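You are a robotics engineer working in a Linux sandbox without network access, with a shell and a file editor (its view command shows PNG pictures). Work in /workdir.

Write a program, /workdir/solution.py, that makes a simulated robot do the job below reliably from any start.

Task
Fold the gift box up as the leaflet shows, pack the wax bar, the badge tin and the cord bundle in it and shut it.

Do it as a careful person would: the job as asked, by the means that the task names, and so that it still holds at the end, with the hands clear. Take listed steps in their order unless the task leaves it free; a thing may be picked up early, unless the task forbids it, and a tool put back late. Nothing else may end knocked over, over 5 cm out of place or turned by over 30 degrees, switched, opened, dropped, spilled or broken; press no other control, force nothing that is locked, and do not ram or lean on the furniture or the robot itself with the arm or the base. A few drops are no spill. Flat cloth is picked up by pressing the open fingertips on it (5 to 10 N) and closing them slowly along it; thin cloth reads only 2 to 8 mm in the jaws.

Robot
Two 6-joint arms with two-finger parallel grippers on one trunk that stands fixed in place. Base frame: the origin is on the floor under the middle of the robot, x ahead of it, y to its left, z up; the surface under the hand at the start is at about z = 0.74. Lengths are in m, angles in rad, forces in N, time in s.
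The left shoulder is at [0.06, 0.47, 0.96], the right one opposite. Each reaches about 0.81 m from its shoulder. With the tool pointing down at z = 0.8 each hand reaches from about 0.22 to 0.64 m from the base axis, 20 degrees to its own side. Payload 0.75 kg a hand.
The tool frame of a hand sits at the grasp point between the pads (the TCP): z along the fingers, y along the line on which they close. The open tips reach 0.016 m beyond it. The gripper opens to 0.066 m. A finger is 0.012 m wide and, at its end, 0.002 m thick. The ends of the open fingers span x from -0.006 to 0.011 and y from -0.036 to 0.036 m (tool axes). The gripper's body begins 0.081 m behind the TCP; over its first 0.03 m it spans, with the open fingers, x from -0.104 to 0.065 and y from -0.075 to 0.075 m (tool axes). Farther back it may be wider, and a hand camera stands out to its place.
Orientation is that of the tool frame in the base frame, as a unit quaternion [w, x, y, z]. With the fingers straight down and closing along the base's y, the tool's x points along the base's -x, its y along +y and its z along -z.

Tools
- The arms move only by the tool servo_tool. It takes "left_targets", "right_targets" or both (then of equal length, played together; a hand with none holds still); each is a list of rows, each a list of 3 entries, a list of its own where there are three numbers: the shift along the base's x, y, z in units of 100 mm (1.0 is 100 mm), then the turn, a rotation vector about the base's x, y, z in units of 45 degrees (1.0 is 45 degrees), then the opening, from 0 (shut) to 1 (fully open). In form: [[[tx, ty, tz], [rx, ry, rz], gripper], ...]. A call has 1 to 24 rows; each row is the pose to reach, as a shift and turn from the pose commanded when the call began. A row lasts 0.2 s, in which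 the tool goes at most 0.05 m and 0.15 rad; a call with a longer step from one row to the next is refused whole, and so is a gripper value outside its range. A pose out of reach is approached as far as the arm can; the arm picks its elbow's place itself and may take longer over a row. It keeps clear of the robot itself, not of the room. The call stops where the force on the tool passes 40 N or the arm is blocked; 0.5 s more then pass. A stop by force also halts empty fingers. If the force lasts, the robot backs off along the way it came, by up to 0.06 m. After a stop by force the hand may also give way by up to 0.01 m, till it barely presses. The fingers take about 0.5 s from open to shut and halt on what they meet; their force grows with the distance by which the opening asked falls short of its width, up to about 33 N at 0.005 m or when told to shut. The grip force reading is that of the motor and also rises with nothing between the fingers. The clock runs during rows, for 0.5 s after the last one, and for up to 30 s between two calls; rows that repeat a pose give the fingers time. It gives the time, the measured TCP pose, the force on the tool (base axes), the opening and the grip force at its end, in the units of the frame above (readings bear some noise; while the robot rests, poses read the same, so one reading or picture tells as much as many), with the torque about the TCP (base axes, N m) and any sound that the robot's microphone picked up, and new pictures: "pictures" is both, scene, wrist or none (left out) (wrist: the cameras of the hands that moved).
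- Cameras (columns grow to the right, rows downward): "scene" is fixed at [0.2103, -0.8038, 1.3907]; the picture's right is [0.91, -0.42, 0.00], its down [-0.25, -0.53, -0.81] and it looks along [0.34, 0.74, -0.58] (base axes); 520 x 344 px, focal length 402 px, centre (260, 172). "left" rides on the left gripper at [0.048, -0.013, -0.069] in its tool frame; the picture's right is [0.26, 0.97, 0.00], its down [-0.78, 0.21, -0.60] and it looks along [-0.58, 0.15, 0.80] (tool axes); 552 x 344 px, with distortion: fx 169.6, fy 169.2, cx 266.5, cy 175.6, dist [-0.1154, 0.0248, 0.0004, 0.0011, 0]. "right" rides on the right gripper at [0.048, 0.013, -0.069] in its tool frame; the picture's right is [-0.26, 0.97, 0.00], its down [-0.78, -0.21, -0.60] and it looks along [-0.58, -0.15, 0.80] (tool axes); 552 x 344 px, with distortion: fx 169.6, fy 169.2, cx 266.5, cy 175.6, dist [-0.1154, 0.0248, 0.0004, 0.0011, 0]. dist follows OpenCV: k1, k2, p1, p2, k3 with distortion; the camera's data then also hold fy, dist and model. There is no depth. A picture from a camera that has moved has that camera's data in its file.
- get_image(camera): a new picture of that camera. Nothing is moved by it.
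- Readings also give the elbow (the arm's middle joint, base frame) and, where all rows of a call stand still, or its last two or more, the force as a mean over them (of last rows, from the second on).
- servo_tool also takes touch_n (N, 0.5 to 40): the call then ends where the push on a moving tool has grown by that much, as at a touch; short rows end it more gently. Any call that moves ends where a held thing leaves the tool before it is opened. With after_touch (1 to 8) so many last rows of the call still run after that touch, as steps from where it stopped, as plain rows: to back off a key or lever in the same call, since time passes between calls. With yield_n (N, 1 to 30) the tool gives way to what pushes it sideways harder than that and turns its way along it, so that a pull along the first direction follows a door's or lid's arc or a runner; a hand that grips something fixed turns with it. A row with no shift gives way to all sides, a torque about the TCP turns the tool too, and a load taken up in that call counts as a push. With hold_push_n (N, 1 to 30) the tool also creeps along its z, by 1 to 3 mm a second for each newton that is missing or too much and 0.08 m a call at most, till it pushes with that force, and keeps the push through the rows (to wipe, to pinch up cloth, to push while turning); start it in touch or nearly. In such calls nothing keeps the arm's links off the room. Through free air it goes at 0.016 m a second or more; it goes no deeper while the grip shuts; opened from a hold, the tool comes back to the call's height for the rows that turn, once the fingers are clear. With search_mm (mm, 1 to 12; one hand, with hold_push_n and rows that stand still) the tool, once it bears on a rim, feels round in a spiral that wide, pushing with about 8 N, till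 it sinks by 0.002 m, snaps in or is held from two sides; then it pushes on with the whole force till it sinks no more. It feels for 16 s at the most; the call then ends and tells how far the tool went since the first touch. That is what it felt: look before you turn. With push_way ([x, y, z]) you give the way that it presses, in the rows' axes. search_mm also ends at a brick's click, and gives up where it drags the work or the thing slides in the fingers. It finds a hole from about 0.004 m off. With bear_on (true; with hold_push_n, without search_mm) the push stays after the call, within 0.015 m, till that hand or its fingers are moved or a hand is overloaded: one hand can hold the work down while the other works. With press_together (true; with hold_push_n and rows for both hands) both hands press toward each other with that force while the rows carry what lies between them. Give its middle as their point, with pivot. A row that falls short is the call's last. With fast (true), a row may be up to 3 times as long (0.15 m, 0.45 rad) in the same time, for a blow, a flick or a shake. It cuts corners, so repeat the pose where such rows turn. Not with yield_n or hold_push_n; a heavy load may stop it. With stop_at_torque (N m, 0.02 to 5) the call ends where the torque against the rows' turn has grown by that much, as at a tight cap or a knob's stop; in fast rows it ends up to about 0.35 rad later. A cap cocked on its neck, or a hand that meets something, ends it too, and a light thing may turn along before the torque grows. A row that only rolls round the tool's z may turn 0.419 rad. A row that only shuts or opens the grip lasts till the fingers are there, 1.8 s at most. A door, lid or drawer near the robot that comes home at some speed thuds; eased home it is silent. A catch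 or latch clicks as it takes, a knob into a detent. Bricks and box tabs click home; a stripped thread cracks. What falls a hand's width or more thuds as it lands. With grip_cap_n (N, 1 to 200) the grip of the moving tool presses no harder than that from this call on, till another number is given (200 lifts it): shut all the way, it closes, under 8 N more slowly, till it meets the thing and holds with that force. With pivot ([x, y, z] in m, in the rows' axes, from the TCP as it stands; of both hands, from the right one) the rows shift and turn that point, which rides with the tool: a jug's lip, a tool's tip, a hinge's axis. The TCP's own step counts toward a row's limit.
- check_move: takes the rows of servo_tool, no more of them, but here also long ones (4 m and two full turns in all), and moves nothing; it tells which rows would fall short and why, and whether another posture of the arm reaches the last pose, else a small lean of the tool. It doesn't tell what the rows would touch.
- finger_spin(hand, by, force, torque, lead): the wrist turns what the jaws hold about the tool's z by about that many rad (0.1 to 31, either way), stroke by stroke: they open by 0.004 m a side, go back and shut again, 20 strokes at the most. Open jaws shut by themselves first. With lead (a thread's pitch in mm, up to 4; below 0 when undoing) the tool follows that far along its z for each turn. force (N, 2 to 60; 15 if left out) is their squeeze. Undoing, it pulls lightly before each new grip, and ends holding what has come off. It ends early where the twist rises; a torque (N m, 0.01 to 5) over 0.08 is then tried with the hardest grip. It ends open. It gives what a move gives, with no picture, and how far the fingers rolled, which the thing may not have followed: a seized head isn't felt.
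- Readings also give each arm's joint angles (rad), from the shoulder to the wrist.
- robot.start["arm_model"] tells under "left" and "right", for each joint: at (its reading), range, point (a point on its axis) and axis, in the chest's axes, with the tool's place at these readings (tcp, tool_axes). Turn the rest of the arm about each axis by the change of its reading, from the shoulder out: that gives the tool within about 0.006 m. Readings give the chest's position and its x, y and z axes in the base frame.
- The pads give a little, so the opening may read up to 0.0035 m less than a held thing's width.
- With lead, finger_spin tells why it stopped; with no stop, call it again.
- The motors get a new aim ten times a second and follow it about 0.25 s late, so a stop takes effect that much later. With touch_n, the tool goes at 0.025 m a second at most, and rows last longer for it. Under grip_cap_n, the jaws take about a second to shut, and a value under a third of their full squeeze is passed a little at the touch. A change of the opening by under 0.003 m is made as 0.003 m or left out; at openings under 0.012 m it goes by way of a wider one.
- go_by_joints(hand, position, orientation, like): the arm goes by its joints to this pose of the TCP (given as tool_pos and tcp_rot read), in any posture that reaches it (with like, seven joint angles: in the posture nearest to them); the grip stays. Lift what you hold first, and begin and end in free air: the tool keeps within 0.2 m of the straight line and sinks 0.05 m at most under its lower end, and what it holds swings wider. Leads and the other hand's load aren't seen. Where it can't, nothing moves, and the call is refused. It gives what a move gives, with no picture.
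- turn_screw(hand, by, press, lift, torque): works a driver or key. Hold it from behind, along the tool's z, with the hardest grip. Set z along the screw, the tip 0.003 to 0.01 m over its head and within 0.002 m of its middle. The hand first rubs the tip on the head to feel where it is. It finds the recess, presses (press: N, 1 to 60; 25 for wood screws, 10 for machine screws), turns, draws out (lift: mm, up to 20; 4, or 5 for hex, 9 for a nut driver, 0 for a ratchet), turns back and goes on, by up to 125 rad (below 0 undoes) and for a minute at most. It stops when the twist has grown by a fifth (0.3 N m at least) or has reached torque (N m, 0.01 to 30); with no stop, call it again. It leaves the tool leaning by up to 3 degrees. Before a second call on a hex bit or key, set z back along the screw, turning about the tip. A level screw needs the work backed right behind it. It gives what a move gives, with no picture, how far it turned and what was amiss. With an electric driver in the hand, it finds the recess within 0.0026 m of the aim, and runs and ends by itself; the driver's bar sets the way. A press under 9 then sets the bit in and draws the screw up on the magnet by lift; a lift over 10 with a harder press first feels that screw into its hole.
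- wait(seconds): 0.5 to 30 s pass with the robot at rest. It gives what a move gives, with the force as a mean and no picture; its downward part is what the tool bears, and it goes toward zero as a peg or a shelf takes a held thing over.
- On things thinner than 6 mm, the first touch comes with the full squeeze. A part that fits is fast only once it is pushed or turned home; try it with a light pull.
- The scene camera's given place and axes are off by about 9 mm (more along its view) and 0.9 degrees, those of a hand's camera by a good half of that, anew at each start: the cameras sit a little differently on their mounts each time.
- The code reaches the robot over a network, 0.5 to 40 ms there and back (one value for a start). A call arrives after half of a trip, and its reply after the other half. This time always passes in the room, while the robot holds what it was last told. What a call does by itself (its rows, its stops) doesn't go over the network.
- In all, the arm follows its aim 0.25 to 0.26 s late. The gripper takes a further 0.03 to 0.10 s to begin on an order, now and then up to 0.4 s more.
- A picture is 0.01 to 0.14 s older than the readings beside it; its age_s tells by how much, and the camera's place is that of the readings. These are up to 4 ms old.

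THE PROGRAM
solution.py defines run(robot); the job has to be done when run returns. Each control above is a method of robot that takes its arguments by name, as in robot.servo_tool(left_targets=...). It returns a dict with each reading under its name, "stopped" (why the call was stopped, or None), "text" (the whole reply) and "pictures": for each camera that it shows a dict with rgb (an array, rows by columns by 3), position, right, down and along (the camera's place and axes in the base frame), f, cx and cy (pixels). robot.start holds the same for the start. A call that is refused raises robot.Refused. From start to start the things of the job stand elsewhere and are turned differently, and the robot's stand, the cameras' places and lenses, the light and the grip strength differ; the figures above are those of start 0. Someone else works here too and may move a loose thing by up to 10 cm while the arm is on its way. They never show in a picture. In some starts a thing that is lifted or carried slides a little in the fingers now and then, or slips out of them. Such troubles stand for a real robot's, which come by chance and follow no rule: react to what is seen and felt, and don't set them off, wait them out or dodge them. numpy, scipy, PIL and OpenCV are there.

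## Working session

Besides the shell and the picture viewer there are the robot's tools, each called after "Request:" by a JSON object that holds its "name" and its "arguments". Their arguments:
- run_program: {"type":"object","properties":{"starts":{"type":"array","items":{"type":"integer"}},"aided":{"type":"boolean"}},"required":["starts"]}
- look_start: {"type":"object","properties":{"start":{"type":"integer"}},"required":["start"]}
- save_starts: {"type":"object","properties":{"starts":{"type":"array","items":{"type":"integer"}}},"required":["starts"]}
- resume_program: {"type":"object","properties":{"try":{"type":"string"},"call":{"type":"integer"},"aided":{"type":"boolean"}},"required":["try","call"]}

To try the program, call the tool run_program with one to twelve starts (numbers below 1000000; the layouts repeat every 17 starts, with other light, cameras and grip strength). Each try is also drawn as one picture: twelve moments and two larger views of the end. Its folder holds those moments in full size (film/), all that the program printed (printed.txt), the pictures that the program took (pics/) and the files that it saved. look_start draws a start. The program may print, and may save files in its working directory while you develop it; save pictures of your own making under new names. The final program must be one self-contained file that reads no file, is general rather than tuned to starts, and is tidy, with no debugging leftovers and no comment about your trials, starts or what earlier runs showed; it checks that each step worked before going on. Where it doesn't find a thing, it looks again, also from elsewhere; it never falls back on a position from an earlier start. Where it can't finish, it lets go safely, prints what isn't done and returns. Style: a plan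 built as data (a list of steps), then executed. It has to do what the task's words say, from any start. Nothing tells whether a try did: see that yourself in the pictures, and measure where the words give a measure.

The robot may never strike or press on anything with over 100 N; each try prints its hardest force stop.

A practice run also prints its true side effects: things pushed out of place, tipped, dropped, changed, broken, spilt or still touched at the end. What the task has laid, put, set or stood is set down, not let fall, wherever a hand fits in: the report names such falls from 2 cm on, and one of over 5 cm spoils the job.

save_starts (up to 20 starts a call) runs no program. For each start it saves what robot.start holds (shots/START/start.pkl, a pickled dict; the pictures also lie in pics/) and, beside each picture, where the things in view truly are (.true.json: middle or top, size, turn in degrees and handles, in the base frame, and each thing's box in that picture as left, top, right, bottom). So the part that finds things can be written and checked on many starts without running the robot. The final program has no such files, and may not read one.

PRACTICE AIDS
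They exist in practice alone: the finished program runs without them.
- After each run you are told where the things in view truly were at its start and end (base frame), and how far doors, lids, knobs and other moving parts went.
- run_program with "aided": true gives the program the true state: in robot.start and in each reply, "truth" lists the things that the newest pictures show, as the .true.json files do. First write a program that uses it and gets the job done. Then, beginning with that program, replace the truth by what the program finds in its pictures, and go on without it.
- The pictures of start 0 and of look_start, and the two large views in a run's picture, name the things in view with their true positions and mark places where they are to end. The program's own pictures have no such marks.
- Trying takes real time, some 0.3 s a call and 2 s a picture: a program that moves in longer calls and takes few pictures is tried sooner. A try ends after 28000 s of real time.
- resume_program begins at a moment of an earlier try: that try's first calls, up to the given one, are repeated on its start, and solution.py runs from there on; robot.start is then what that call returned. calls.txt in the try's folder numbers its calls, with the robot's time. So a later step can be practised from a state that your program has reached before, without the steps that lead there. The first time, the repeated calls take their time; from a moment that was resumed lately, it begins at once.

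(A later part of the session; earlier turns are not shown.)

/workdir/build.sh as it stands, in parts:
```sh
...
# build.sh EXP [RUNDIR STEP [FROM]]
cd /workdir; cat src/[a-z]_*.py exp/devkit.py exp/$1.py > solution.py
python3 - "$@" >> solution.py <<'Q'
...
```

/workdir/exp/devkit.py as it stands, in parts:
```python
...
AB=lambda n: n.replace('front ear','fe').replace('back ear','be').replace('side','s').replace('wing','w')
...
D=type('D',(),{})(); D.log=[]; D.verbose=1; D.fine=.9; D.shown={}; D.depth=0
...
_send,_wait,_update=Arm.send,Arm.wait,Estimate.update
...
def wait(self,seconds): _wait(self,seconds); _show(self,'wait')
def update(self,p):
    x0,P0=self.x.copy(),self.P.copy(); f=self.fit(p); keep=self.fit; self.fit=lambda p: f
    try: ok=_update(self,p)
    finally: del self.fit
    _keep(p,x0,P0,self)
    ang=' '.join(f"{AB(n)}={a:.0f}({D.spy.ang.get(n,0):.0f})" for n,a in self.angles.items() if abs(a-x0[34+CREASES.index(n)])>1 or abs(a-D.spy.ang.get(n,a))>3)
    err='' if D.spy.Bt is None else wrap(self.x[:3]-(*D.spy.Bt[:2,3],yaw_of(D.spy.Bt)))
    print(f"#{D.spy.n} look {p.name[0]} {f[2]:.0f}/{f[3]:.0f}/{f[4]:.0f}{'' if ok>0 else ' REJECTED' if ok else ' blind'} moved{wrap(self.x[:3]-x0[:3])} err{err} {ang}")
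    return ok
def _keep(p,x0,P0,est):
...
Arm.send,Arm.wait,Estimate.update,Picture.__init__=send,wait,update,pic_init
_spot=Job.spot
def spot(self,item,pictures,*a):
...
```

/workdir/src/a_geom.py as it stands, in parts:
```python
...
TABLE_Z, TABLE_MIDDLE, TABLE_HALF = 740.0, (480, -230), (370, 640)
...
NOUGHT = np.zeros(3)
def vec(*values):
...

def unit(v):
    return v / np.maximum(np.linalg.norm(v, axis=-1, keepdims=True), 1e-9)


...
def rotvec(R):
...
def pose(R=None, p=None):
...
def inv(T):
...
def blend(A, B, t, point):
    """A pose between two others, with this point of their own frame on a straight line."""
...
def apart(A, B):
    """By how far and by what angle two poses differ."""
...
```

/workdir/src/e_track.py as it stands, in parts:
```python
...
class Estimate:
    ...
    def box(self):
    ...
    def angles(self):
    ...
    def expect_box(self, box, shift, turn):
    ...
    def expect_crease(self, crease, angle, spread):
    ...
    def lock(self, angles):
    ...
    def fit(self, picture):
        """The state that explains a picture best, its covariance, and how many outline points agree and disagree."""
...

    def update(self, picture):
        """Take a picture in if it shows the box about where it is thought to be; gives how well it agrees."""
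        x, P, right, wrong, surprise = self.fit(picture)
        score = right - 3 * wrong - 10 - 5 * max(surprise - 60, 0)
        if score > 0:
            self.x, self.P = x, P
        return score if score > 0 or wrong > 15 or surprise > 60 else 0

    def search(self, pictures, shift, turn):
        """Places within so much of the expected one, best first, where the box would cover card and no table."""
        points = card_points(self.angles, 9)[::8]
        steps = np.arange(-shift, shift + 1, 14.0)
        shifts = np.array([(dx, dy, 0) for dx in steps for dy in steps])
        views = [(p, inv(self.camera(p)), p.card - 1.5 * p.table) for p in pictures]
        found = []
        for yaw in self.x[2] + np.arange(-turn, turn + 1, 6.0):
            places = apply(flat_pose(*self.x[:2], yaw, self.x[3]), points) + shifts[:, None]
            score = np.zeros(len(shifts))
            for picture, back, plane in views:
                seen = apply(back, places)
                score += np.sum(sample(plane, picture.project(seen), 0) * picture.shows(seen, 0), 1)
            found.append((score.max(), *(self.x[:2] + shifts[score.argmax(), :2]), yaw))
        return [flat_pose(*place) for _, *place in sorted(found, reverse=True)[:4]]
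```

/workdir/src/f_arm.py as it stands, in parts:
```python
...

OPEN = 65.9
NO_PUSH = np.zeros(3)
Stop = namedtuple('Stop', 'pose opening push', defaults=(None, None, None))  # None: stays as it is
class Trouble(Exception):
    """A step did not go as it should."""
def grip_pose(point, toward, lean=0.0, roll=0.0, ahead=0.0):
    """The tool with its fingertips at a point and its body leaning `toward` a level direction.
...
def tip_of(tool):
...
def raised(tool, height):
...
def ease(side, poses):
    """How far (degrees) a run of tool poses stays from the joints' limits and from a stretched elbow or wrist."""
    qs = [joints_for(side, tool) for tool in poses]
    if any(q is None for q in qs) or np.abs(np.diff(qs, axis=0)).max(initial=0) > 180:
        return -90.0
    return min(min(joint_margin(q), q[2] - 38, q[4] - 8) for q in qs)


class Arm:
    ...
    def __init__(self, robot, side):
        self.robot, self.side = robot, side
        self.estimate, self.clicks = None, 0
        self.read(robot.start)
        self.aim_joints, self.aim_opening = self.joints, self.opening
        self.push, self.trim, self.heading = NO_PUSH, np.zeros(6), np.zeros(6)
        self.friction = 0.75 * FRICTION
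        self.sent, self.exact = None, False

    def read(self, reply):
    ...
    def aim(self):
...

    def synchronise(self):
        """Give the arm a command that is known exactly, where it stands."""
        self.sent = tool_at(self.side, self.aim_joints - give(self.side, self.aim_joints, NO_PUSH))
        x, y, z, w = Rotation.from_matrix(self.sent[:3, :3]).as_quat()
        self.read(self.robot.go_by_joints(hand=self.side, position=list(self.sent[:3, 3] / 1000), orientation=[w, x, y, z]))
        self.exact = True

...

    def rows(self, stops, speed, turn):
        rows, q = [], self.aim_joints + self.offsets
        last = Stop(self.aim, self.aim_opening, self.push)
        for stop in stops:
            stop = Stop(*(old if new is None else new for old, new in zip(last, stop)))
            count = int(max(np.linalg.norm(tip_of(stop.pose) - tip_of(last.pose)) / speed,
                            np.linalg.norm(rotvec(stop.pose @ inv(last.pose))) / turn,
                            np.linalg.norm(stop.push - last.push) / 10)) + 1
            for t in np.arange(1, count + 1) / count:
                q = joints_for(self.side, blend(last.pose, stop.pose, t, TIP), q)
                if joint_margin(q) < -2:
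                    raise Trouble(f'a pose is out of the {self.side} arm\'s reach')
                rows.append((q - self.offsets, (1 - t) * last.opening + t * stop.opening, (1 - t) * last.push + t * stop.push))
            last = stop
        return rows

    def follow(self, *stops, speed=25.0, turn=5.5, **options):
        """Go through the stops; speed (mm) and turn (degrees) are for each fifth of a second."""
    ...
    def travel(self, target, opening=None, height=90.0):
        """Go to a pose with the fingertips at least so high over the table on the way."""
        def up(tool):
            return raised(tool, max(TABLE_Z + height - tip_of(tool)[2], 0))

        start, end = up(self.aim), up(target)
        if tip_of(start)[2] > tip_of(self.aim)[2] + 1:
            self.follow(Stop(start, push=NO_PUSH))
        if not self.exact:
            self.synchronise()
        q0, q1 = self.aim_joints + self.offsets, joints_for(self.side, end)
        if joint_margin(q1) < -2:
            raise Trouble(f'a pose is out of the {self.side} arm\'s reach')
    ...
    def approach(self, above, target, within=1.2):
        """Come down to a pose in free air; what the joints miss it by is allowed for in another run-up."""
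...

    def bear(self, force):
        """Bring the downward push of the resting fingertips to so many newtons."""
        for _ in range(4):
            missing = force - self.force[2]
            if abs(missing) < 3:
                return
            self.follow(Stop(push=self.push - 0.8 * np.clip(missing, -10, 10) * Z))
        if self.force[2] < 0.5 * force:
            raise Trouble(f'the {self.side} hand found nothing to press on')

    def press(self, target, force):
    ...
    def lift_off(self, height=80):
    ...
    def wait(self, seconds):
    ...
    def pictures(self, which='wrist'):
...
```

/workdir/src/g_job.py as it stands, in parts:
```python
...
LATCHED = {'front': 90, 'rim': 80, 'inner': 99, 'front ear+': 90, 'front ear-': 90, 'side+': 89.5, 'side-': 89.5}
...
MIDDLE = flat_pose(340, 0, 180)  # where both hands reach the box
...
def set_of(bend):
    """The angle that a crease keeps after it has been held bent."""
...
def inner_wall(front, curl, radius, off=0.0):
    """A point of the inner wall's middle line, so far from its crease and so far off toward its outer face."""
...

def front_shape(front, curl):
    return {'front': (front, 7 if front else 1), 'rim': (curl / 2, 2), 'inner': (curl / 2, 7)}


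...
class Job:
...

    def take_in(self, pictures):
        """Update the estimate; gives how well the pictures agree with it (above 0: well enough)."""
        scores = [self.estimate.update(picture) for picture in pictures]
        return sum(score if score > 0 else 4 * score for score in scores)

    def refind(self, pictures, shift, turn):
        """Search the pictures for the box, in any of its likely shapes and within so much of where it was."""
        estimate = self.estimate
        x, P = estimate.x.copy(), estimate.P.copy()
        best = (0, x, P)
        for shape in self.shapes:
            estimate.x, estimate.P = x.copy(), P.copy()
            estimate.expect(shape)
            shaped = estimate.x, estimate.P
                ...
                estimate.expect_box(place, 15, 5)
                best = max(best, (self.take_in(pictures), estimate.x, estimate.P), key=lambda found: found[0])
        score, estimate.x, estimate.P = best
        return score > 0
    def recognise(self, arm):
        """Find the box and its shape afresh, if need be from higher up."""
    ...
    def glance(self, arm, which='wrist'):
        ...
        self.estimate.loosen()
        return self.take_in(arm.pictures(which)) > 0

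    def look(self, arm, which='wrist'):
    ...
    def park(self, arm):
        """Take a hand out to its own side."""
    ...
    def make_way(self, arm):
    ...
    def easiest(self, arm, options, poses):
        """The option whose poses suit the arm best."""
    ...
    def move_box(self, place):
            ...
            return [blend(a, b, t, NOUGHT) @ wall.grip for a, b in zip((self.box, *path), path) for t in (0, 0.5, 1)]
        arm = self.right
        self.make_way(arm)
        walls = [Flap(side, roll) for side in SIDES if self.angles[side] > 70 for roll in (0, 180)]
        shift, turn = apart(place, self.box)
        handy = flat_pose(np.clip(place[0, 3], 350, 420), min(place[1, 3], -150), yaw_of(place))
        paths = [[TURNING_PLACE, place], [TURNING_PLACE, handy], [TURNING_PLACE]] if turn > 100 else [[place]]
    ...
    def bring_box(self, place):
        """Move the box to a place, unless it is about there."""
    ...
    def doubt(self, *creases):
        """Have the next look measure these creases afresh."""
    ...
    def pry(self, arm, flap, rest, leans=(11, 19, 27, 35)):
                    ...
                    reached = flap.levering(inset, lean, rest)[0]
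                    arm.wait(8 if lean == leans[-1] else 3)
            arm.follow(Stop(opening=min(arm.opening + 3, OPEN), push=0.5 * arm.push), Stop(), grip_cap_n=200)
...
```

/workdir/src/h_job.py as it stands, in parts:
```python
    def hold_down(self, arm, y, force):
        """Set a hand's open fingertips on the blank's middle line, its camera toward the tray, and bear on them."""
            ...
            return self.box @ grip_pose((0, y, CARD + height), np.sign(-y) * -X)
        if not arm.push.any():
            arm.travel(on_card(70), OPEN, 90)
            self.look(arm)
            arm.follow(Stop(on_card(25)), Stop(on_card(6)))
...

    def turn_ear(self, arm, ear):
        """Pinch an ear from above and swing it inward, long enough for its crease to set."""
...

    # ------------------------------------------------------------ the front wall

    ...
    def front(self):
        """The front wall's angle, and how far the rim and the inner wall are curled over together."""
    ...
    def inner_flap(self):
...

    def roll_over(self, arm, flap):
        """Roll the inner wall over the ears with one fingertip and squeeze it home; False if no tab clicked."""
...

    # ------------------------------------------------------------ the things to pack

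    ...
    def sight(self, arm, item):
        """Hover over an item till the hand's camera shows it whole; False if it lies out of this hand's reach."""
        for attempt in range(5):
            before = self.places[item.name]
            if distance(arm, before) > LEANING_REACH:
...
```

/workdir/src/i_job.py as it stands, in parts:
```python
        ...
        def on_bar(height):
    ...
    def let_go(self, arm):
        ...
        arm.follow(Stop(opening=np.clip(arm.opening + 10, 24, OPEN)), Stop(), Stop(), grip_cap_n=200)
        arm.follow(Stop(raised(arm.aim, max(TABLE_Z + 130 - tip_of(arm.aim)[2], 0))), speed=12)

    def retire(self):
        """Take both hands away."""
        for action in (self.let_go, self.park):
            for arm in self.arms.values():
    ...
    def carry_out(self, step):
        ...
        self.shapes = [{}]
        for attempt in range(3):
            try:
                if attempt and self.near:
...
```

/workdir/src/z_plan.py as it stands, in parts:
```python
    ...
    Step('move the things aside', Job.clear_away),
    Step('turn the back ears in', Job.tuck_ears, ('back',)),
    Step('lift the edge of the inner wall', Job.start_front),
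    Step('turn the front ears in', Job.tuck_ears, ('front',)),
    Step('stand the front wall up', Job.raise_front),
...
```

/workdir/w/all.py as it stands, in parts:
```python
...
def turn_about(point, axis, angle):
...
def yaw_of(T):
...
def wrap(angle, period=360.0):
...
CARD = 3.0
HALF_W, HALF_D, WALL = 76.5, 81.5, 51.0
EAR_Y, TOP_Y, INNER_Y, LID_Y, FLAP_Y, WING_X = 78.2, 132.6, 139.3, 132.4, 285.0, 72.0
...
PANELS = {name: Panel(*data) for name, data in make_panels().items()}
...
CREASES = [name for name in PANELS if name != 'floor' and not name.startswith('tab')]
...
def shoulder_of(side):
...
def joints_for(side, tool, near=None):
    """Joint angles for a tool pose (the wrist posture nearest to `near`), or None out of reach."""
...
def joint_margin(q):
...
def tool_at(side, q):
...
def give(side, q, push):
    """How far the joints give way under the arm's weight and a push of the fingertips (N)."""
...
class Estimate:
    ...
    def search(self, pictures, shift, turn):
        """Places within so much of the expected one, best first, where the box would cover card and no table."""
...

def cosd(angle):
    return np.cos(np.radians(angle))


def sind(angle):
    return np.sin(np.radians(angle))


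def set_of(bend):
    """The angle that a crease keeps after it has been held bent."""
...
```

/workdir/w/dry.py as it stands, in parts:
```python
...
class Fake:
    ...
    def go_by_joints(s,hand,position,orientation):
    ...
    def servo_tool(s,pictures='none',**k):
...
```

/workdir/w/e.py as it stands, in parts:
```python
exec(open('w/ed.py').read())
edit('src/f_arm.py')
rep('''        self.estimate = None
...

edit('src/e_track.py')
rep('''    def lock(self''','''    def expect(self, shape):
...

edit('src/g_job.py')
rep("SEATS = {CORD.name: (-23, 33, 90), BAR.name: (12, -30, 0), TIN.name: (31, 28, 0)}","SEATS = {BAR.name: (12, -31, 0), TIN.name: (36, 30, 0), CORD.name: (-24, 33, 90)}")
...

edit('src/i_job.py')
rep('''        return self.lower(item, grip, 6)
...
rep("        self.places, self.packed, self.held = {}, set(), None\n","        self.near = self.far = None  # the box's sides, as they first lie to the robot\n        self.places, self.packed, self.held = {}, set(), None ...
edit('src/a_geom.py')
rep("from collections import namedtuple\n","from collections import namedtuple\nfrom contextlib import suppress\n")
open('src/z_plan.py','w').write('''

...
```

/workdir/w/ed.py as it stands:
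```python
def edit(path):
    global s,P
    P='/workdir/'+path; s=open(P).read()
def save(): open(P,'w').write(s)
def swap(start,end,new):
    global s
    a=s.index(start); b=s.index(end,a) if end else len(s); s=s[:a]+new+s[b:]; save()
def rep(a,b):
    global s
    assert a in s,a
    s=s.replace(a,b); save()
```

```bash
cd /workdir && cat w/lg.sh; W=200 w/lg.sh 51 4 latch 'look|pictures' | tail -32 | cut -c1-200; grep -h -m2 "held thing" runs/051_start*/calls.txt | cut -c1-400 | head -3
```

```text
#!/bin/bash
# lg.sh RUN START [from-step] [grep -v pattern]
f=$(ls -d /workdir/runs/$(printf %03d $1)_start$2*)/log.txt
sed -n "/== ${3:-}/,\$p" $f | grep -Ev "${4:-^$}" | sed 's/\.follow//' | cut -c1-170
#766 1575s park.travel l [31 -342 170] L0 e[-0.7 -1.1 1.0] F[-5 1 0] w66.0/0 | 339,34,176 
#767 1579s carry_box.travel r [77 -1 81] L0 e[0.7 -0.7 1.0] F[3 10 1] w50.4/0 | 339,34,176 
#769 1581s carry_box r [78 1 27] L0 e[1.6 0.7 1.0] F[-0 -1 3] w50.4/0 | 339,34,176 
#770 1582s carry_box r [78 1 24] L0 e[1.8 1.4 -1.4] F[-0 -1 4] w2.0/29 | 338,34,176 
#771 1584s carry_box r [70 73 24] L0 e[1.3 -0.2 -0.3] F[-3 -8 -3] w2.0/29 | 342,-32,-180 
#772 1586s carry_box r [77 -0 79] L0 e[0.9 -0.1 -0.1] F[0 -1 -3] w49.9/0 | 342,-32,-180 
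#774 1591s hold_tray.travel l [12 -34 81] L25 e[-0.1 -2.5 -1.2] F[3 -7 3] w43.6/0 | 342,-32,-180 
#776 1593s hold_tray HALT l [12 -30 45] L25 e[0.0 0.0 0.0] F[-1 1 2] w43.6/0 | 342,-32,-180  left hand out of reach, approached as far as the arm can: row 3 (row 3: the a
shut the lid: the left arm halted: out of reach
#777 1594s wait r [72 3 82] L0 e[-3.7 2.2 2.0] F[-1 -0 -2] w49.9/0 | 342,-32,-180 
#778 1595s let_go HALT r [71 3 82] L0 e[0.0 0.0 0.0] F[-1 -0 -3] w59.8/0 | 342,-32,-180  right hand out of reach, approached as far as the arm can: row 1 (row 1: the arm 
#779 1596s wait l [13 -31 44] L25 e[0.3 -0.4 -0.8] F[-0 -0 2] w43.6/0 | 342,-32,-180 
#780 1597s let_go l [11 -30 44] L25 e[-1.3 1.2 0.6] F[-1 1 -3] w53.5/0 | 342,-32,-180 
#781 1599s let_go l [14 -42 96] L22 e[1.9 -11.5 -32.9] F[-5 3 -20] w53.5/0 | 342,-32,-180 
#782 1600s park.travel HALT r [67 -2 150] L1 e[0.0 0.0 0.0] F[1 3 -5] w59.8/0 | 342,-32,-180  right hand out of reach, approached as far as the arm can: row 3 (row 3: the
#783 1601s park.travel l [7 -33 148] L25 e[-5.3 -2.4 -1.1] F[-0 -3 -5] w53.5/0 | 342,-32,-180 
#785 1602s carry_out.travel HALT r [66 -5 166] L2 e[0.0 0.0 0.0] F[1 4 -5] w59.8/0 | 342,-32,-180  right hand out of reach, approached as far as the arm can: row 1 (row 1
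shut the lid: the right arm halted: out of reach
#786 1603s wait r [66 -5 166] L2 e[-0.1 0.0 0.4] F[1 3 -4] w59.8/0 | 342,-32,-180 
#787 1604s let_go HALT r [65 -5 167] L2 e[0.0 0.0 0.0] F[1 4 -5] w66.0/0 | 342,-32,-180  right hand out of reach, approached as far as the arm can: row 1 (row 1: the arm 
#788 1605s wait l [5 -30 158] L26 e[-7.2 0.4 8.5] F[-2 -4 -2] w53.5/0 | 342,-32,-180 
#789 1606s let_go l [3 -29 163] L26 e[-2.3 1.1 5.9] F[-0 -5 -5] w63.6/0 | 342,-32,-180 
#790 1607s let_go l [3 -29 164] L26 e[-2.3 1.2 6.2] F[0 -5 -5] w63.6/0 | 342,-32,-180 
#793 1608s carry_out.travel HALT r [63 -5 178] L3 e[0.0 0.0 0.0] F[1 4 -4] w66.0/0 | 342,-32,-180  right hand out of reach, approached as far as the arm can: row 1 (row 1
shut the lid: the right arm halted: out of reach
#794 1609s wait r [63 -5 178] L3 e[-0.2 -0.1 0.5] F[1 4 -3] w66.0/0 | 342,-32,-180 
#795 1610s let_go HALT r [63 -5 178] L3 e[0.0 0.0 0.0] F[0 4 -2] w66.0/0 | 342,-32,-180  right hand out of reach, approached as far as the arm can: row 1 (row 1: the arm 
#796 1611s wait l [2 -28 169] L27 e[-3.8 2.5 11.5] F[-0 -4 -3] w63.6/0 | 342,-32,-180 
#797 1612s let_go l [-0 -25 176] L28 e[-2.0 2.6 6.9] F[-2 -3 -5] w63.6/0 | 342,-32,-180 
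#798 1612s let_go l [-1 -25 176] L28 e[-2.2 2.7 7.2] F[-2 -4 -5] w63.6/0 | 342,-32,-180 
FAILED Trouble('gave up: shut the lid') [('<lambda>', 1966), ('_do', 1964)]
END call 800 real 1657s s+=90 be+=84 fe+=90 back=-0 front=90 rim=78 inner=101 s-=90 w+=92 lid=0 be-=84 fe-=90 w-=91 flap=69
```

```bash
cd /workdir && sed -n '/== latch/,/== wings/p' runs/051_start4/log.txt | grep -v look | sed 's/\.follow//' | cut -c1-230 | tail -50; grep -h "held thing" runs/051_start*/calls.txt | cut -c1-500 | head -3; grep -rh "held thing left" runs/0[45]*/log.txt | cut -d'|' -f2 | grep -o "stopped.*\|the held.*" | sed -E 's/[0-9]+/N/g' | sort | uniq -c
```

```text
#408 868s roll_over l [3 -78 13] L0 e[2.8 -0.2 -1.9] F[-1 3 6] w8.6/14 | 335,-3,180 
#409 869s roll_over l [3 -78 12] L0 e[2.9 -0.0 -2.1] F[-2 6 14] w8.6/14 | 335,-3,180 rim=71.8 inner=108.3
#410 870s roll_over l [3 -78 12] L0 e[2.9 -0.1 -2.1] F[-3 5 15] w8.4/22 | 335,-3,180 
#411 872s wait l [3 -78 12] L0 e[2.9 -0.1 -2.1] F[-3 4 15] w8.4/22 | 335,-3,180 
#412 873s roll_over l [3 -78 12] L0 e[2.9 -0.1 -2.1] F[-4 5 15] w8.4/22 | 335,-3,180 
#413 875s wait l [3 -78 12] L0 e[2.9 -0.0 -2.1] F[-4 7 16] w8.4/22 | 335,-3,180 
#414 876s roll_over l [3 -78 12] L0 e[2.9 -0.0 -2.1] F[-2 5 15] w8.4/22 | 335,-3,180 
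#415 877s wait l [3 -78 12] L0 e[2.9 -0.0 -2.1] F[-2 5 15] w8.4/23 | 335,-3,180 rim=72.2
#416 878s roll_over l [3 -78 12] L0 e[3.0 -0.0 -2.1] F[-2 5 16] w8.4/22 | 335,-3,180 
#417 880s wait l [3 -78 12] L0 e[3.0 -0.1 -2.1] F[-3 5 15] w8.4/22 | 335,-3,180 
#418 881s roll_over l [3 -78 12] L0 e[3.0 -0.1 -2.1] F[-2 6 15] w8.4/22 | 335,-3,180 
#419 882s wait l [3 -78 12] L0 e[3.0 -0.0 -2.2] F[-3 6 15] w8.4/22 | 335,-3,180 
#420 884s roll_over l [3 -78 12] L0 e[3.0 -0.0 -2.2] F[-3 5 15] w8.4/22 | 335,-3,180 
#421 885s wait l [3 -78 12] L0 e[3.0 -0.0 -2.2] F[-3 5 14] w8.4/22 | 335,-3,180 inner=107.8
#422 887s roll_over l [3 -79 13] L0 e[2.9 -1.0 -1.8] F[0 1 0] w16.5/0 | 335,-3,180 inner=106.9
#423 890s roll_over l [1 -66 47] L25 e[0.6 0.5 -0.8] F[-3 5 -3] w59.2/0 | 335,-3,180 
#424 892s roll_over l [1 -66 141] L26 e[0.7 -0.2 -1.4] F[0 1 -3] w66.0/0 | 335,-3,180 
#426 901s roll_over.travel l [-0 -68 45] L0 e[-0.0 1.9 0.3] F[-1 0 2] w66.0/0 | 335,-3,180 
#427 903s roll_over l [4 -75 8] L1 e[3.7 -4.9 -7.0] F[-1 2 2] w21.6/0 | 335,-3,180 
#428 904s roll_over l [3 -78 7] L1 e[3.1 -7.2 -7.6] F[1 -2 5] w8.4/29 | 335,-3,180 rim=73.2
#429 906s roll_over l [3 -77 7] L1 e[3.2 -6.9 -7.7] F[-1 -0 19] w8.4/29 | 335,-3,180 
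#430 907s roll_over l [3 -77 7] L1 e[3.2 -6.9 -7.7] F[-2 2 19] w8.4/28 | 335,-3,180 
#431 908s wait l [3 -77 7] L1 e[3.2 -6.9 -7.7] F[-2 2 19] w8.4/29 | 335,-3,180 
#432 909s roll_over l [3 -77 7] L1 e[3.2 -6.9 -7.9] F[-1 2 17] w8.6/18 | 335,-3,180 
#433 911s wait l [3 -77 7] L1 e[3.2 -6.9 -7.9] F[-1 2 18] w8.6/18 | 335,-3,180 rim=74.4 inner=105.9
#434 912s roll_over l [3 -77 7] L1 e[3.2 -6.9 -8.2] F[-2 2 17] w8.6/15 | 335,-3,180 rim=75.0 inner=105.3
#435 914s wait l [4 -77 7] L1 e[3.5 -6.7 -8.2] F[-2 2 18] w8.6/16 | 335,-3,180 rim=75.8 inner=104.5
#436 915s roll_over l [4 -77 5] L1 e[3.5 -6.8 -9.6] F[-2 3 16] w8.8/12 | 335,-3,180 rim=76.6 inner=103.8 s-=88.7
#437 916s wait l [4 -77 5] L1 e[3.5 -6.8 -9.9] F[-3 3 15] w8.8/12 | 335,-3,180 rim=77.4 inner=103.0
#438 917s roll_over l [4 -77 2] L1 e[4.2 -7.1 -12.6] F[-3 3 10] w9.0/8 | 335,-3,180 rim=77.9 inner=102.5
#439 919s wait l [4 -77 2] L1 e[4.3 -7.1 -13.0] F[-2 4 9] w8.8/8 | 335,-3,180 
#440 920s roll_over l [4 -78 2] L1 e[4.5 -7.2 -13.0] F[-2 5 10] w8.8/7 | 335,-3,180 s+=88.7
#441 921s wait l [4 -78 2] L1 e[4.5 -7.2 -13.0] F[-3 3 11] w8.8/8 | 335,-3,180 
#442 923s roll_over l [5 -78 3] L2 e[5.2 -7.8 -12.1] F[1 -1 -2] w16.3/0 | 335,-3,180 front=89.6 rim=76.6
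#443 926s roll_over l [1 -67 45] L26 e[0.8 -0.9 -2.5] F[-4 5 -4] w59.2/0 | 335,-3,180 
#444 928s roll_over l [-2 -69 141] L26 e[-1.6 -2.2 -2.0] F[-0 -0 -4] w66.0/0 | 335,-3,180 
#446 938s roll_over.travel l [-0 -72 46] L0 e[-0.1 -1.2 1.3] F[-1 0 0] w66.0/0 | 335,-3,180 
#447 939s roll_over l [3 -75 8] L1 e[2.6 -4.4 -7.0] F[0 0 2] w20.9/0 | 335,-3,180 
#448 940s roll_over l [3 -77 7] L1 e[2.5 -6.2 -7.9] F[-0 -0 6] w8.4/29 | 335,-4,180 front=90.3 rim=77.3 inner=103.1
#449 942s roll_over l [3 -76 7] L1 e[2.7 -6.0 -8.0] F[-2 1 18] w8.4/29 | 335,-4,180 
#450 943s roll_over l [3 -76 7] L1 e[2.7 -6.0 -8.1] F[-1 1 18] w8.4/29 | 335,-4,180 
#451 944s wait l [3 -76 7] L1 e[2.7 -6.1 -8.1] F[1 -3 18] w8.4/29 | 335,-4,180 rim=77.7
#452 946s roll_over l [3 -76 7] L1 e[2.7 -6.0 -8.1] F[-2 0 19] w8.6/18 | 335,-4,180 inner=102.4
#453 947s wait l [3 -76 7] L1 e[2.7 -6.0 -8.2] F[-0 1 19] w8.6/18 | 335,-4,180 rim=78.4 inner=102.0
#454 948s roll_over l [3 -76 7] L1 e[2.7 -6.0 -8.2] F[-2 0 18] w8.6/15 | 335,-4,180 rim=79.0 inner=101.5
#455 950s wait l [3 -76 7] L1 e[2.7 -6.0 -8.3] F[-1 1 17] w8.6/16 | 335,-4,180 rim=79.5 inner=100.9 heard: click, click
#456 952s roll_over l [2 -75 7] L1 e[2.1 -5.0 -8.1] F[1 -2 0] w16.3/0 | 335,-4,180 front=89.6 rim=78.2
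#457 954s roll_over l [-1 -71 109] L0 e[-0.6 -0.6 -1.5] F[-0 -0 -3] w66.0/0 | 335,-4,180 
#459 963s latch_front.lift_off r [1 217 82] L0 e[1.2 0.2 -0.8] F[0 0 -3] w66.0/0 | 335,-4,180 
== wings at call 459
      8 stopped in row N (left hand): the held thing left the tool; the commanded pose is now the 
```

```bash
cd /workdir && grep -rh "held thing" runs/0[2-5]*/calls.txt runs/0[2-5]*/printed.txt 2>/dev/null | cut -c1-400 | head -5; head -c 1200 runs/051_start0/calls.txt; grep -h -A3 -B1 "^#383 \|^#314 " runs/051_start0/log.txt | cut -c1-220
```

```text
#33 60s fold.follow HALT r [78 2 20] L48 e[0.0 0.0 0.0] F[-1 1 4] w44.4/0 | 388,-209,165 s+=90 right joints allow a turn about the tool's z of: [4.014, -2.094] stopped in row 16 (right hand): the held thing left the tool; the commanded pose is now the measured one
<run_path>.Trouble: the right arm halted: stopped in row 16 (right hand): the held thing left the tool; the commanded pose is now the measured one
1 0.8 s go_by_joints
2 1.6 s go_by_joints
3 8.5 s servo_tool
4 10.5 s servo_tool
5 11.2 s servo_tool
6 12.5 s servo_tool
7 13.9 s servo_tool
8 17.2 s servo_tool
9 18.9 s servo_tool
10 19.6 s servo_tool
11 21.0 s servo_tool
12 21.7 s servo_tool
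13 23.0 s servo_tool
14 24.3 s servo_tool
15 27.6 s servo_tool
16 29.4 s servo_tool
17 30.1 s servo_tool
18 33.0 s servo_tool
19 33.9 s servo_tool
20 35.2 s servo_tool
21 36.5 s servo_tool
22 38.8 s servo_tool
23 40.5 s servo_tool
24 41.3 s servo_tool
25 44.7 s servo_tool
26 45.4 s servo_tool
27 46.9 s servo_tool
28 47.6 s servo_tool
29 49.3 s servo_tool
30 51.2 s servo_tool
31 52.5 s servo_tool
32 53.3 s servo_tool
33 54.0 s servo_tool
34 54.7 s servo_tool
35 55.4 s servo_tool
36 56.8 s servo_tool
37 59.7 s servo_tool
38 63.2 s wait
39 66.0 s servo_tool
40 69.5 s wait
41 71.8 s servo_tool
42 72.6 s servo_tool
43 76.1 s wait
44 78.4 s servo_tool
45 79.5 s servo_tool
46 81.6 s servo_tool
47 84.0 s servo_tool
48 84.7 s servo_tool
49 86.2 s servo_tool
50 86.9 s servo_tool
51 88.4 s servo_tool
52 89.8 s servo_tool
53 90.5 s servo_tool
54 91.8 s servo_tool
55 94.1 s servo_tool
56 97.6 s wait
57 100.0 s servo_tool
58 103.5 s wait
59 105.8 s servo_t#313 669s wait l [0 -154 17] L34 e[0.3 -3.2 -4.1] F[7 -11 27] w52.6/8 | 338,0,180 rim=11 inner=30
#314 671s pry.follow l [0 -153 20] L41 e[0.0 0.0 0.0] F[4 -5 2] w47.5/0 | 338,-3,180 rim=8 inner=38 stopped in row 6 (left hand): the held thing left the tool; the commanded pose is now the 
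#315 672s pry.bear l [-0 -151 19] L41 e[-0.4 1.5 -0.5] F[-1 3 1] w47.9/2 | 339,-5,180 
#316 672s pry.bear l [-1 -150 19] L40 e[-1.1 2.9 -1.0] F[-2 2 7] w47.5/1 | 340,-7,180 rim=7 inner=36
#317 673s pry.bear l [-1 -150 18] L40 e[-1.2 2.9 -1.5] F[-1 2 14] w47.5/0 | 340,-7,180 rim=5 inner=38
--
#382 836s roll_over.follow l [2 -72 15] L6 e[2.0 -3.2 -5.5] F[3 -5 4] w25.6/1 | 339,-10,180 s+=88.0 s-=87.9 front=88.2 fe+=89.4 fe-=89.4 inner=90.6
#383 837s roll_over.follow l [2 -76 13] L2 e[0.0 0.0 0.0] F[1 -2 0] w15.8/2 | 339,-10,180 front=89.2 rim=67.7 inner=103.0 stopped in row 4 (left hand): the held thing left the tool; the commanded pose is now the 
#384 839s roll_over.follow l [0 -76 18] L0 e[0.0 1.5 3.7] F[-1 2 -0] w8.6/17 | 341,-13,180 tilt2 z4 back=0.7 lid=1.0 front=90.0 rim=68.6 inner=111.4
#385 845s roll_over.follow l [0 -77 18] L0 e[0.1 0.9 3.5] F[0 1 -1] w8.6/17 | 341,-12,180 tilt2 z4 
#386 847s roll_over.follow l [3 -80 13] L0 e[2.9 -2.5 -2.1] F[1 -1 7] w8.6/16 | 339,-9,-180 back=0.0 lid=-0.0
```

```bash
cd /workdir && cp -r src old/src_051 && cat > w/p1.py <<'EOF'
exec(open('w/ed.py').read())
edit('src/a_geom.py')
rep('''def unit(v):''','''def cosd(angle):
    return np.cos(np.radians(angle))


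def sind(angle):
    return np.sin(np.radians(angle))


def unit(v):''')

edit('src/f_arm.py')
rep('''    return min(min(joint_margin(q), q[2] - 38, q[4] - 8) for q in qs)
''','''    wrists = np.array([q[4] * vec(cosd(q[3]), sind(q[3])) for q in qs + qs[-1:]])
    wrist = np.linalg.norm(np.linspace(wrists[:-1], wrists[1:], 8), axis=2).min()
    return min(wrist - 8, *(min(joint_margin(q), q[2] - 38) for q in qs))
''')
swap('    def synchronise(self):','    def rows(self, stops','''    def command(self, q, push=NO_PUSH):
        """The pose to command so that the joints come to rest at these angles, pushing so hard."""
        return tool_at(self.side, q + self.trim - give(self.side, q, push) + self.friction * self.heading)

    def synchronise(self):
        """Give the arm a command that is known exactly, where it stands."""
        command = self.command(self.aim_joints)
        x, y, z, w = Rotation.from_matrix(command[:3, :3]).as_quat()
        self.read(self.robot.go_by_joints(hand=self.side, position=list(command[:3, 3] / 1000), orientation=[w, x, y, z]))
        self.sent, self.exact = command, True

    def targets(self, rows):
        """The servo's rows for rows of (joints, opening, push), which become the arm's aim."""
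        targets, start = [], self.sent
        self.played = [(self.aim_joints, self.push, self.sent)]
        for q, opening, push in rows:
            self.heading = np.clip(self.heading + (q - self.aim_joints) / 0.15, -1, 1)
            self.aim_joints, self.aim_opening, self.push = q, opening, push
            command = self.command(q, push)
            shift, turn = apart(command, self.sent)
            self.sent = blend(self.sent, command, 1 / max(shift / 48, turn / 8.3, 1), NOUGHT)
            self.played.append((q, push, self.sent))
            shift, turn = (self.sent - start)[:3, 3], rotvec(self.sent @ inv(start))
            targets.append([list(shift / 100), list(turn / 45), float(np.clip(opening / OPEN, 0, 1))])
        return {self.side + '_targets': targets}

    def halted(self, reply):
        """Take in a reply; where the call did not run to its end, the aim becomes what the arm got to."""
        self.read(reply)
        if not reply['stopped'] and not re.search('out of reach|fell short|falls short', reply['text']):
            return False
        self.give_up_aim()
        self.sent, self.exact = self.command(self.joints), False
        return True

    def give_up_aim(self):
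        self.aim_joints, self.aim_opening, self.push, self.heading = self.joints, self.opening, NO_PUSH, np.zeros(6)

    def take_up_row(self, row):
        """Go on from a row that was cut short because something left the fingers."""
        (q0, _, sent0), (q1, self.push, sent1) = self.played[row - 1:row + 1]
        t = np.clip((self.joints - q0) @ (q1 - q0) / max((q1 - q0) @ (q1 - q0), 1e-6), 0, 1)
        self.aim_joints, self.aim_opening = q0 + t * (q1 - q0), self.opening
        self.sent, self.exact = blend(sent0, sent1, t, NOUGHT), False

    def send(self, rows, pictures='none', **options):
        """Play rows, call after call; they go on where something leaves the fingers, as the caller checks its grip."""
        for _ in range(len(rows) // 24 + 6):
            reply = self.robot.servo_tool(**self.targets(rows[:24]), pictures=pictures, **options)
            left = re.search(r'(?:stopped in row (\\d+).*)?held thing left', reply['text'])
            if left and left.group(1):
                self.read(reply)
                row = int(np.clip(int(left.group(1)), 1, len(self.played) - 1))
                self.take_up_row(row)
                rows = rows[row - 1:]
            elif left or not self.halted(reply):
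                self.read(reply)
                rows = rows[24:]
            else:
                break
            if not rows:
                return reply
        raise Trouble(f"the {self.side} arm halted: {reply['stopped'] or 'out of reach'}")

''')
rep('''        self.sent, self.exact = None, False
''','''        self.sent, self.exact, self.played = None, False, []
''')
rep('''        def up(tool):
            return raised(tool, max(TABLE_Z + height - tip_of(tool)[2], 0))
''','''        def up(tool):
            lift = max(TABLE_Z + height - tip_of(tool)[2], 0)
            inward = unit((shoulder_of(self.side) - tip_of(tool)) * (1, 1, 0))
            for step in range(0, int(lift), 5):
                high = pose(p=lift * Z + step * inward) @ tool
                q = joints_for(self.side, high)
                if q is not None and q[2] > 28:
                    return high
            return raised(tool, lift)
''')
EOF
python3 w/p1.py && grep -n "clicks" src/*.py
```

```text
src/f_arm.py:46:        self.estimate, self.clicks = None, 0
src/f_arm.py:60:        self.clicks += ''.join(re.findall('heard:.*', reply['text'])).count('click')
src/h_job.py:129:        start, heard = stop(front, curl, 14), arm.clicks
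src/h_job.py:138:            if arm.clicks < heard + 2:
src/h_job.py:142:        if arm.clicks == heard:
src/h_job.py:145:        return arm.clicks > heard
```

```bash
cd /workdir && cat > w/p2.py <<'EOF'
exec(open('w/ed.py').read())
edit('src/f_arm.py')
swap('    def take_up_row(self','    def rows(self, stops','''    def cut_short(self, reply):
        """Take in the reply to a call that ended as something left the fingers; gives how many rows are done."""
        self.read(reply)
        found = re.search(r'stopped in row (\\d+)', reply['text'])
        if not found:
            return MOST_ROWS
        done = min(int(found.group(1)), len(self.played) - 1) - 1
        (q0, _, sent0), (q1, self.push, sent1) = self.played[done:done + 2]
        t = np.clip((self.joints - q0) @ (q1 - q0) / max((q1 - q0) @ (q1 - q0), 1e-6), 0, 1)
        self.aim_joints, self.sent, self.exact = q0 + t * (q1 - q0), blend(sent0, sent1, t, NOUGHT), False
        return done

    def send(self, rows, pictures='none', **options):
        """Play rows, call after call; they go on where something leaves the fingers, as the caller checks its grip."""
        for _ in range(len(rows) // MOST_ROWS + 6):
            reply = self.robot.servo_tool(**self.targets(rows[:MOST_ROWS]), pictures=pictures, **options)
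            if 'held thing left' in reply['text']:
                rows = rows[self.cut_short(reply):]
            elif self.halted(reply):
                break
            else:
                rows = rows[MOST_ROWS:]
            if not rows:
                return reply
        raise Trouble(f"the {self.side} arm halted: {reply['stopped'] or 'out of reach'}")

''')
rep('OPEN = 65.9\n','OPEN, MOST_ROWS = 65.9, 24\n')

edit('src/e_track.py')
swap('    def update(self, picture):','    def search(self','''    def update(self, picture, strictness):
        """Take a picture in if it shows the box about where it is thought to be; gives how well it agrees."""
        x, P, right, wrong, surprise = self.fit(picture)
        score = right - 3 * wrong - 10 - strictness * max(surprise - 20, 0)
        if score > 0:
            self.x, self.P = x, P
        return score if score > 0 or wrong > 15 or surprise > 20 else 0

''')

edit('src/g_job.py')
rep('''def cosd(angle):
    return np.cos(np.radians(angle))


def sind(angle):
    return np.sin(np.radians(angle))


''','')
rep('''    def take_in(self, pictures):
        """Update the estimate; gives how well the pictures agree with it (above 0: well enough)."""
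        scores = [self.estimate.update(picture) for picture in pictures]
''','''    def take_in(self, pictures, strictness):
        """Update the estimate; gives how well the pictures agree with it (above 0: well enough)."""
        scores = [self.estimate.update(picture, strictness) for picture in pictures]
''')
rep('''                best = max(best, (self.take_in(pictures), estimate.x, estimate.P), key=lambda found: found[0])
''','''                score = self.take_in(pictures, 2) - 4 * (shape is not self.shapes[0])
                best = max(best, (score, estimate.x, estimate.P), key=lambda found: found[0])
''')
rep("return self.take_in(arm.pictures(which)) > 0","return self.take_in(arm.pictures(which), 30) > 0")
rep('''def front_shape(front, curl):''','''def any_of(crease, angles):
    """Shapes in which a crease is as it was, or else at about one of these angles."""
    return [{}] + [{crease: (angle, 7 if angle else 1)} for angle in angles]


def front_shape(front, curl):''')
rep('''        arm = self.right
        self.make_way(arm)
        for attempt in range(16):
''','''        arm = self.right
        self.make_way(arm)
        self.shapes = any_of(crease, (0, 20, 48, 80))
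        for attempt in range(16):
''')
rep("arm.wait(8 if lean == leans[-1] else 3)","arm.wait(8 if lean == leans[-1] else 5)")

edit('src/h_job.py')
swap('    def turn_ear(self','    # ------------------------------------------------------------ the front wall','''    def turn_ear(self, arm, ear, bend):
        """Pinch an ear from above and swing it inward, long enough for its crease to set."""
        sx, sy = np.sign(PANELS[ear].point[:2])

        def pinch(roll, angle, height=0, out=0):
            hinge = vec(sx * HALF_W, sy * EAR_Y, 0)
            grip = grip_pose(hinge + (sx * out, sy * np.interp(bend, (143, 155), (36, 43)), 30 + height), X, 0, roll)
            return self.box @ turn_about(hinge, Z, sx * sy * angle) @ grip
        self.shapes = any_of(ear, (-20, 15, 50, 85))
        rest = self.angles[ear]
        roll = self.easiest(arm, (0, 180), lambda r: [pinch(r, a) for a in np.linspace(rest, bend, 9)])
        arm.travel(pinch(roll, rest, 50), 40, 80)
        self.doubt(ear)
        self.look(arm)
        before, rest = self.box, self.angles[ear]
        arm.follow(Stop(pinch(roll, rest, 30, 5)), Stop(pinch(roll, rest, 0, 3)), speed=12)
        arm.follow(Stop(pinch(roll, rest), 0), Stop(), Stop(), grip_cap_n=200)
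        held = 0.5 < arm.opening < 9
        if held:
            arm.follow(*(Stop(pinch(roll, a)) for a in np.linspace(rest, bend, 9)[1:]), turn=3.2)
            arm.wait(10)
            held = 0.5 < arm.opening < 9
            arm.follow(*(Stop(pinch(roll, a)) for a in np.linspace(bend, set_of(bend), 4)[1:]))
        arm.follow(Stop(opening=26), Stop(), Stop(raised(arm.aim, 55)))
        self.estimate.expect_box(before, 4, 3)
        if held:
            self.estimate.expect_crease(ear, set_of(bend), 5)
        self.look(arm, 'both')
        if held:
            slip = sx * sy * wrap(yaw_of(self.box) - yaw_of(before))
            self.estimate.expect_crease(ear, min(self.angles[ear], set_of(bend - slip)), 3)

    def tuck_ears(self, end, bend):
        """Swing both ears of the back or the front inward while the other hand holds the blank."""
        arm, holder, spot = (self.right, self.left, -160) if end == 'back' else (self.left, self.right, 210)
        ears = (end + ' ear+', end + ' ear-')
        self.bring_box(MIDDLE)
        self.park(arm)
        self.hold_down(holder, spot, 16)
        for ear in ears * 2:
            if self.angles[ear] < set_of(bend) - 13:
                self.turn_ear(arm, ear, bend)
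        holder.lift_off()
        if any(self.angles[ear] < 68 for ear in ears):
            raise Trouble(f'the {end} ears do not stay in')

''')
swap('    def roll_over(self','    # ------------------------------------------------------------ the things to pack','''    def rolling(self, flap, curl, load=1):
        """One fingertip on the inner wall as it curls over, the other one outside the upright front wall."""
        radius = np.interp(curl, (30, 60, 100, 135, 158, 180), (21, 26, 33, 39, 42, 34))
        lean = np.interp(curl, (60, 100, 135, 158, 180), (45, 24, 6, -8, -2))
        tip = inner_wall(90, curl, radius, CARD / 2)
        span = (tip[1] + HALF_D + CARD / 2 + (WALL - tip[2]) * max(-sind(lean), 0)) / cosd(lean)
        opening = min(span + np.interp(curl, (60, 100, 140), (40, 0, -3)), OPEN) if curl > 60 else OPEN
        push = [np.interp(curl, (30, 60, 90, 120, 150, 165, 180), part) for part in ((8, 5, 2, 5, 3, 0, 0), (-4, -7, -8, -7, -4, -2, 0))]
        return Stop(self.box @ grip_pose(tip, Y, -lean, flap.roll, opening / 2 + 1), opening, load * self.box[:3, 1:3] @ push)

    def roll_over(self, arm, flap):
        """Roll the inner wall over the ears with one fingertip, squeeze it against them and draw it down."""
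        first = self.rolling(flap, 30, 0)
        outside = pose(p=-95 * self.box[:3, 1]) @ first.pose
        arm.travel(outside, OPEN, 110)
        self.look(arm)
        arm.follow(Stop(pose(p=-40 * self.box[:3, 1]) @ self.rolling(flap, 30, 0).pose), self.rolling(flap, 30), speed=6)
        arm.follow(*(self.rolling(flap, curl) for curl in range(35, 156, 5)), speed=2.5)
        for _ in range(3):
            arm.follow(*(self.rolling(flap, curl) for curl in range(160, 181, 4)), speed=2.5, grip_cap_n=200)
            arm.follow(Stop(opening=0), Stop(), Stop(), Stop())
            if arm.opening < 11:
                break
            arm.follow(Stop(opening=self.rolling(flap, 155).opening), Stop(), self.rolling(flap, 155), speed=4)
        arm.follow(Stop(push=-26 * Z), Stop(), Stop())
        arm.bear(24, 0)
        for squeeze in (24, 18, 14, 11, 8):  # as the squeeze eases, the tabs slide back over their slots
            if self.clicks < 2:
                arm.follow(Stop(), Stop(), Stop(), grip_cap_n=squeeze)
                arm.wait(2)
        arm.follow(Stop(push=NO_PUSH), Stop(opening=16), Stop(), Stop(opening=OPEN), Stop(), grip_cap_n=200)
        arm.follow(Stop(raised(arm.aim, 110)), speed=10)

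    def press_rim(self, arm):
        """Bear on top of the double wall with the open fingertips, over the tabs."""
        def on_rim(roll, height):
            return self.box @ grip_pose((0, -76, 55 + height), X, 0, roll)
        roll = self.easiest(arm, (0, 180), lambda r: [on_rim(r, 50), on_rim(r, 0)])
        arm.travel(on_rim(roll, 45), OPEN, 100)
        self.look(arm)
        arm.approach(on_rim(roll, 25), on_rim(roll, 5), 2)
        arm.press(on_rim(roll, 0), 20)
        for force in (25, 31):
            if self.clicks < 2:
                arm.bear(force)
                arm.wait(5)
        arm.lift_off(70)

    @property
    def clicks(self):
        return self.left.clicks + self.right.clicks

    def latch_front(self):
        """Roll the inner wall over and press it home till its tabs have clicked and the wall stands by itself."""
        arm, flap = self.left, self.inner_flap()
        self.hold_down(self.right, 215, 20)
        self.shapes = [{crease: (angle, 1) for crease, angle in LATCHED.items()}, front_shape(85, 110)]
        self.shapes += [front_shape(set_of(90), curl) for curl in (110, 80, 50, 20)]
        for attempt in range(8):
            hooked = self.front[0] > 80 and self.front[1] > 160
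            if not hooked:
                self.left.clicks = self.right.clicks = 0
            elif self.clicks >= (2 if attempt < 2 else 1):
                self.estimate.lock(LATCHED)
                return self.right.lift_off()
            if hooked and attempt % 3:
                self.press_rim(arm)
            else:
                self.roll_over(arm, flap)
            self.recognise(arm)
        raise Trouble('the tabs do not click home')

''')

edit('src/f_arm.py')
rep('''    def bear(self, force):
        """Bring the downward push of the resting fingertips to so many newtons."""''','''    def bear(self, force, least=0.5):
        """Bring the downward push of the resting fingertips to so many newtons, or at least to a share of that."""''')
rep("if self.force[2] < 0.5 * force:","if least and self.force[2] < least * force:")

edit('src/i_job.py')
rep('''        if not arm.push.any():
            arm.travel(on_bar(60), 44, 85)''','''        if not arm.push.any():
            self.make_way(arm)
            arm.travel(on_bar(60), 44, 85)''')
rep('''        arm.follow(Stop(raised(arm.aim, max(TABLE_Z + 130 - tip_of(arm.aim)[2], 0))), speed=12)
''','''        height = tip_of(arm.aim)[2] - TABLE_Z
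        if height < 160:
            clear = raised(arm.aim, max(75 - height, 15))
            arm.follow(Stop(clear), Stop(pose(p=60 * unit(shoulder_of(arm.side) - tip_of(clear))) @ clear), speed=12)
''')
rep("for action in (self.let_go, self.park):","for action in (self.let_go, self.park, self.park):")
rep('''        for attempt in range(3):
            try:''','''        for attempt in range(5):
            try:''')
edit('src/z_plan.py')
rep("('back',)","('back', 143)")
rep("('front',)","('front', 155)")

edit('exp/devkit.py')
rep("def update(self,p):","def update(self,p,strict):\n    if strict<10: return _update(self,p,strict)")
rep("ok=_update(self,p)","ok=_update(self,p,strict)")
rep("_spot=Job.spot","""_refind=Job.refind
def refind(self,pictures,*a):
    x0,P0=self.estimate.x.copy(),self.estimate.P.copy(); ok=_refind(self,pictures,*a); e=self.estimate
    for p in pictures: _keep(p,x0,P0,e)
    ang=' '.join(f"{AB(n)}={a:.0f}({D.spy.ang.get(n,0):.0f})" for n,a in e.angles.items() if abs(a-x0[34+CREASES.index(n)])>1 or abs(a-D.spy.ang.get(n,a))>3)
    err='' if D.spy.Bt is None else wrap(e.x[:3]-(*D.spy.Bt[:2,3],yaw_of(D.spy.Bt)))
    print(f"#{D.spy.n} refind {'ok' if ok else 'FAIL'} moved{wrap(e.x[:3]-x0[:3])} err{err} {ang}")
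    return ok
Job.refind=refind
_spot=Job.spot""")
EOF
python3 w/p2.py && cat w/dry.py w/dryhooks.py | head -90; sed -n 1,30p src/c_cam.py | grep -n TIP
```

```text
import sys,pickle,os
os.chdir('/workdir'); exec(open('solution.py').read())
class Fake:
    dry=True
    class Refused(Exception): pass
    def __init__(s,i):
        s.start=pickle.load(open(f'shots/{i}/start.pkl','rb')); s.t=0; s.w={'left':66,'right':66}; s.job=None
        s.q={h:np.degrees(np.delete(s.start[h+'_joint angles'],2)) for h in s.w}; s.cmd={h:tool_at(h,s.q[h]) for h in s.w}
    def attach(s,job):
        s.job=job
        for h,a in job.arms.items(): s.cmd[h]=a.sent; s.q[h]=a.joints
        exec(open('/workdir/w/dryhooks.py').read(),globals())
    def reply(s,pics={}):
        d={'text':'','stopped':None,'t':s.t,'pictures':pics}
        for h in s.w:
            a=s.job and s.job.arms[h]; q=a.aim_joints if a else s.q[h]
            d.update({h+'_joint angles':np.insert(np.radians(q),2,0),h+'_tool_pos':tool_at(h,q)[:3,3]/1e3,h+'_ft_force':-a.push if a else [0,0,0],h+'_gripper_width':max(s.w[h],2.5)/1e3,h+'_grip_force':12,h+'_moment':[0,0,0] if not a else np.cross(unit(a.estimate.box[:3,3]-a.tool[:3,3]),Z)})
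        return d
    def go_by_joints(s,hand,position,orientation):
        s.cmd[hand]=pose(Rotation.from_quat([*orientation[1:],orientation[0]]).as_matrix(),1e3*vec(*position)); s.t+=1.3; return s.reply()
    def servo_tool(s,pictures='none',**k):
        pics={}
        for h in s.w:
            if h+'_targets' not in k: continue
            rows=k[h+'_targets']; assert 1<=len(rows)<=24; C=last=s.cmd[h]
            for sh,tu,g in rows:
                T=pose(rot(45*vec(*tu))@C[:3,:3],C[:3,3]+100*vec(*sh))
                assert np.linalg.norm((T-last)[:3,3])<50 and np.linalg.norm(rotvec(T@inv(last)))<8.55,('row too long',(T-last)[:3,3],rotvec(T@inv(last)))
                last=T; s.w[h]=g*65.9; check(s,h,T)
            s.cmd[h]=last; s.t+=.2*len(rows)+.5
            if pictures in('wrist','both'): pics[h]=s.start['pictures'][h]
            if pictures in('scene','both'): pics['scene']=s.start['pictures']['scene']
        return s.reply(pics)
    def wait(s,seconds): s.t+=seconds; return s.reply()
    def check_move(s,**k): return {'text':''}
def boxpts(x,y,z): return [(a,b,c) for a in np.linspace(*x,3) for b in np.linspace(*y,3) for c in z]
BODY=np.array(boxpts((-28,28),(-75,75),(-72,-95))+boxpts((35,65),(-30,30),(-60,-88))+boxpts((-104,-35),(-28,28),(-80,-130))+boxpts((-30,30),(-30,30),(-160,-200,-230)))
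worst={}
def check(s,h,T):
    P=apply(T,BODY); o='left' if h=='right' else 'right'; tag=sys._getframe(2); 
    for what,v in (('table',P[:,2].min()-740),('slab',np.maximum(P[:,0]-185,P[:,2]-830).min()),('other',np.linalg.norm(P[:,None]-apply(s.cmd[o],BODY),axis=2).min()-25),('leaflet',(680+.35*(P[:,2]-740)-P[:,0]+1e3*(P[:,1]>170)).min())):
        if v<8 and v<worst.get((what,D.spy.n),99): worst[what,D.spy.n]=round(v)
for i in sys.argv[1:]:
    worst.clear(); run(Fake(int(i))); print('close:',worst)
Job.glance=lambda self,arm,which='wrist': bool(arm.pictures(which))
Job._spot=getattr(Job,'_spot',Job.spot)
Job.spot=lambda self,item,pictures,*a: self._spot(item,pictures) if pictures is getattr(self,'first',None) else 0
Job.holds=lambda self,item: True
def _rec(self,arm):
    arm.pictures('both'); self.estimate.expect(self.shapes[0])
Job.recognise=_rec
Job._roll=getattr(Job,'_roll',Job.roll_over)
Job.roll_over=lambda self,arm,flap: self._roll(arm,flap) or True
```

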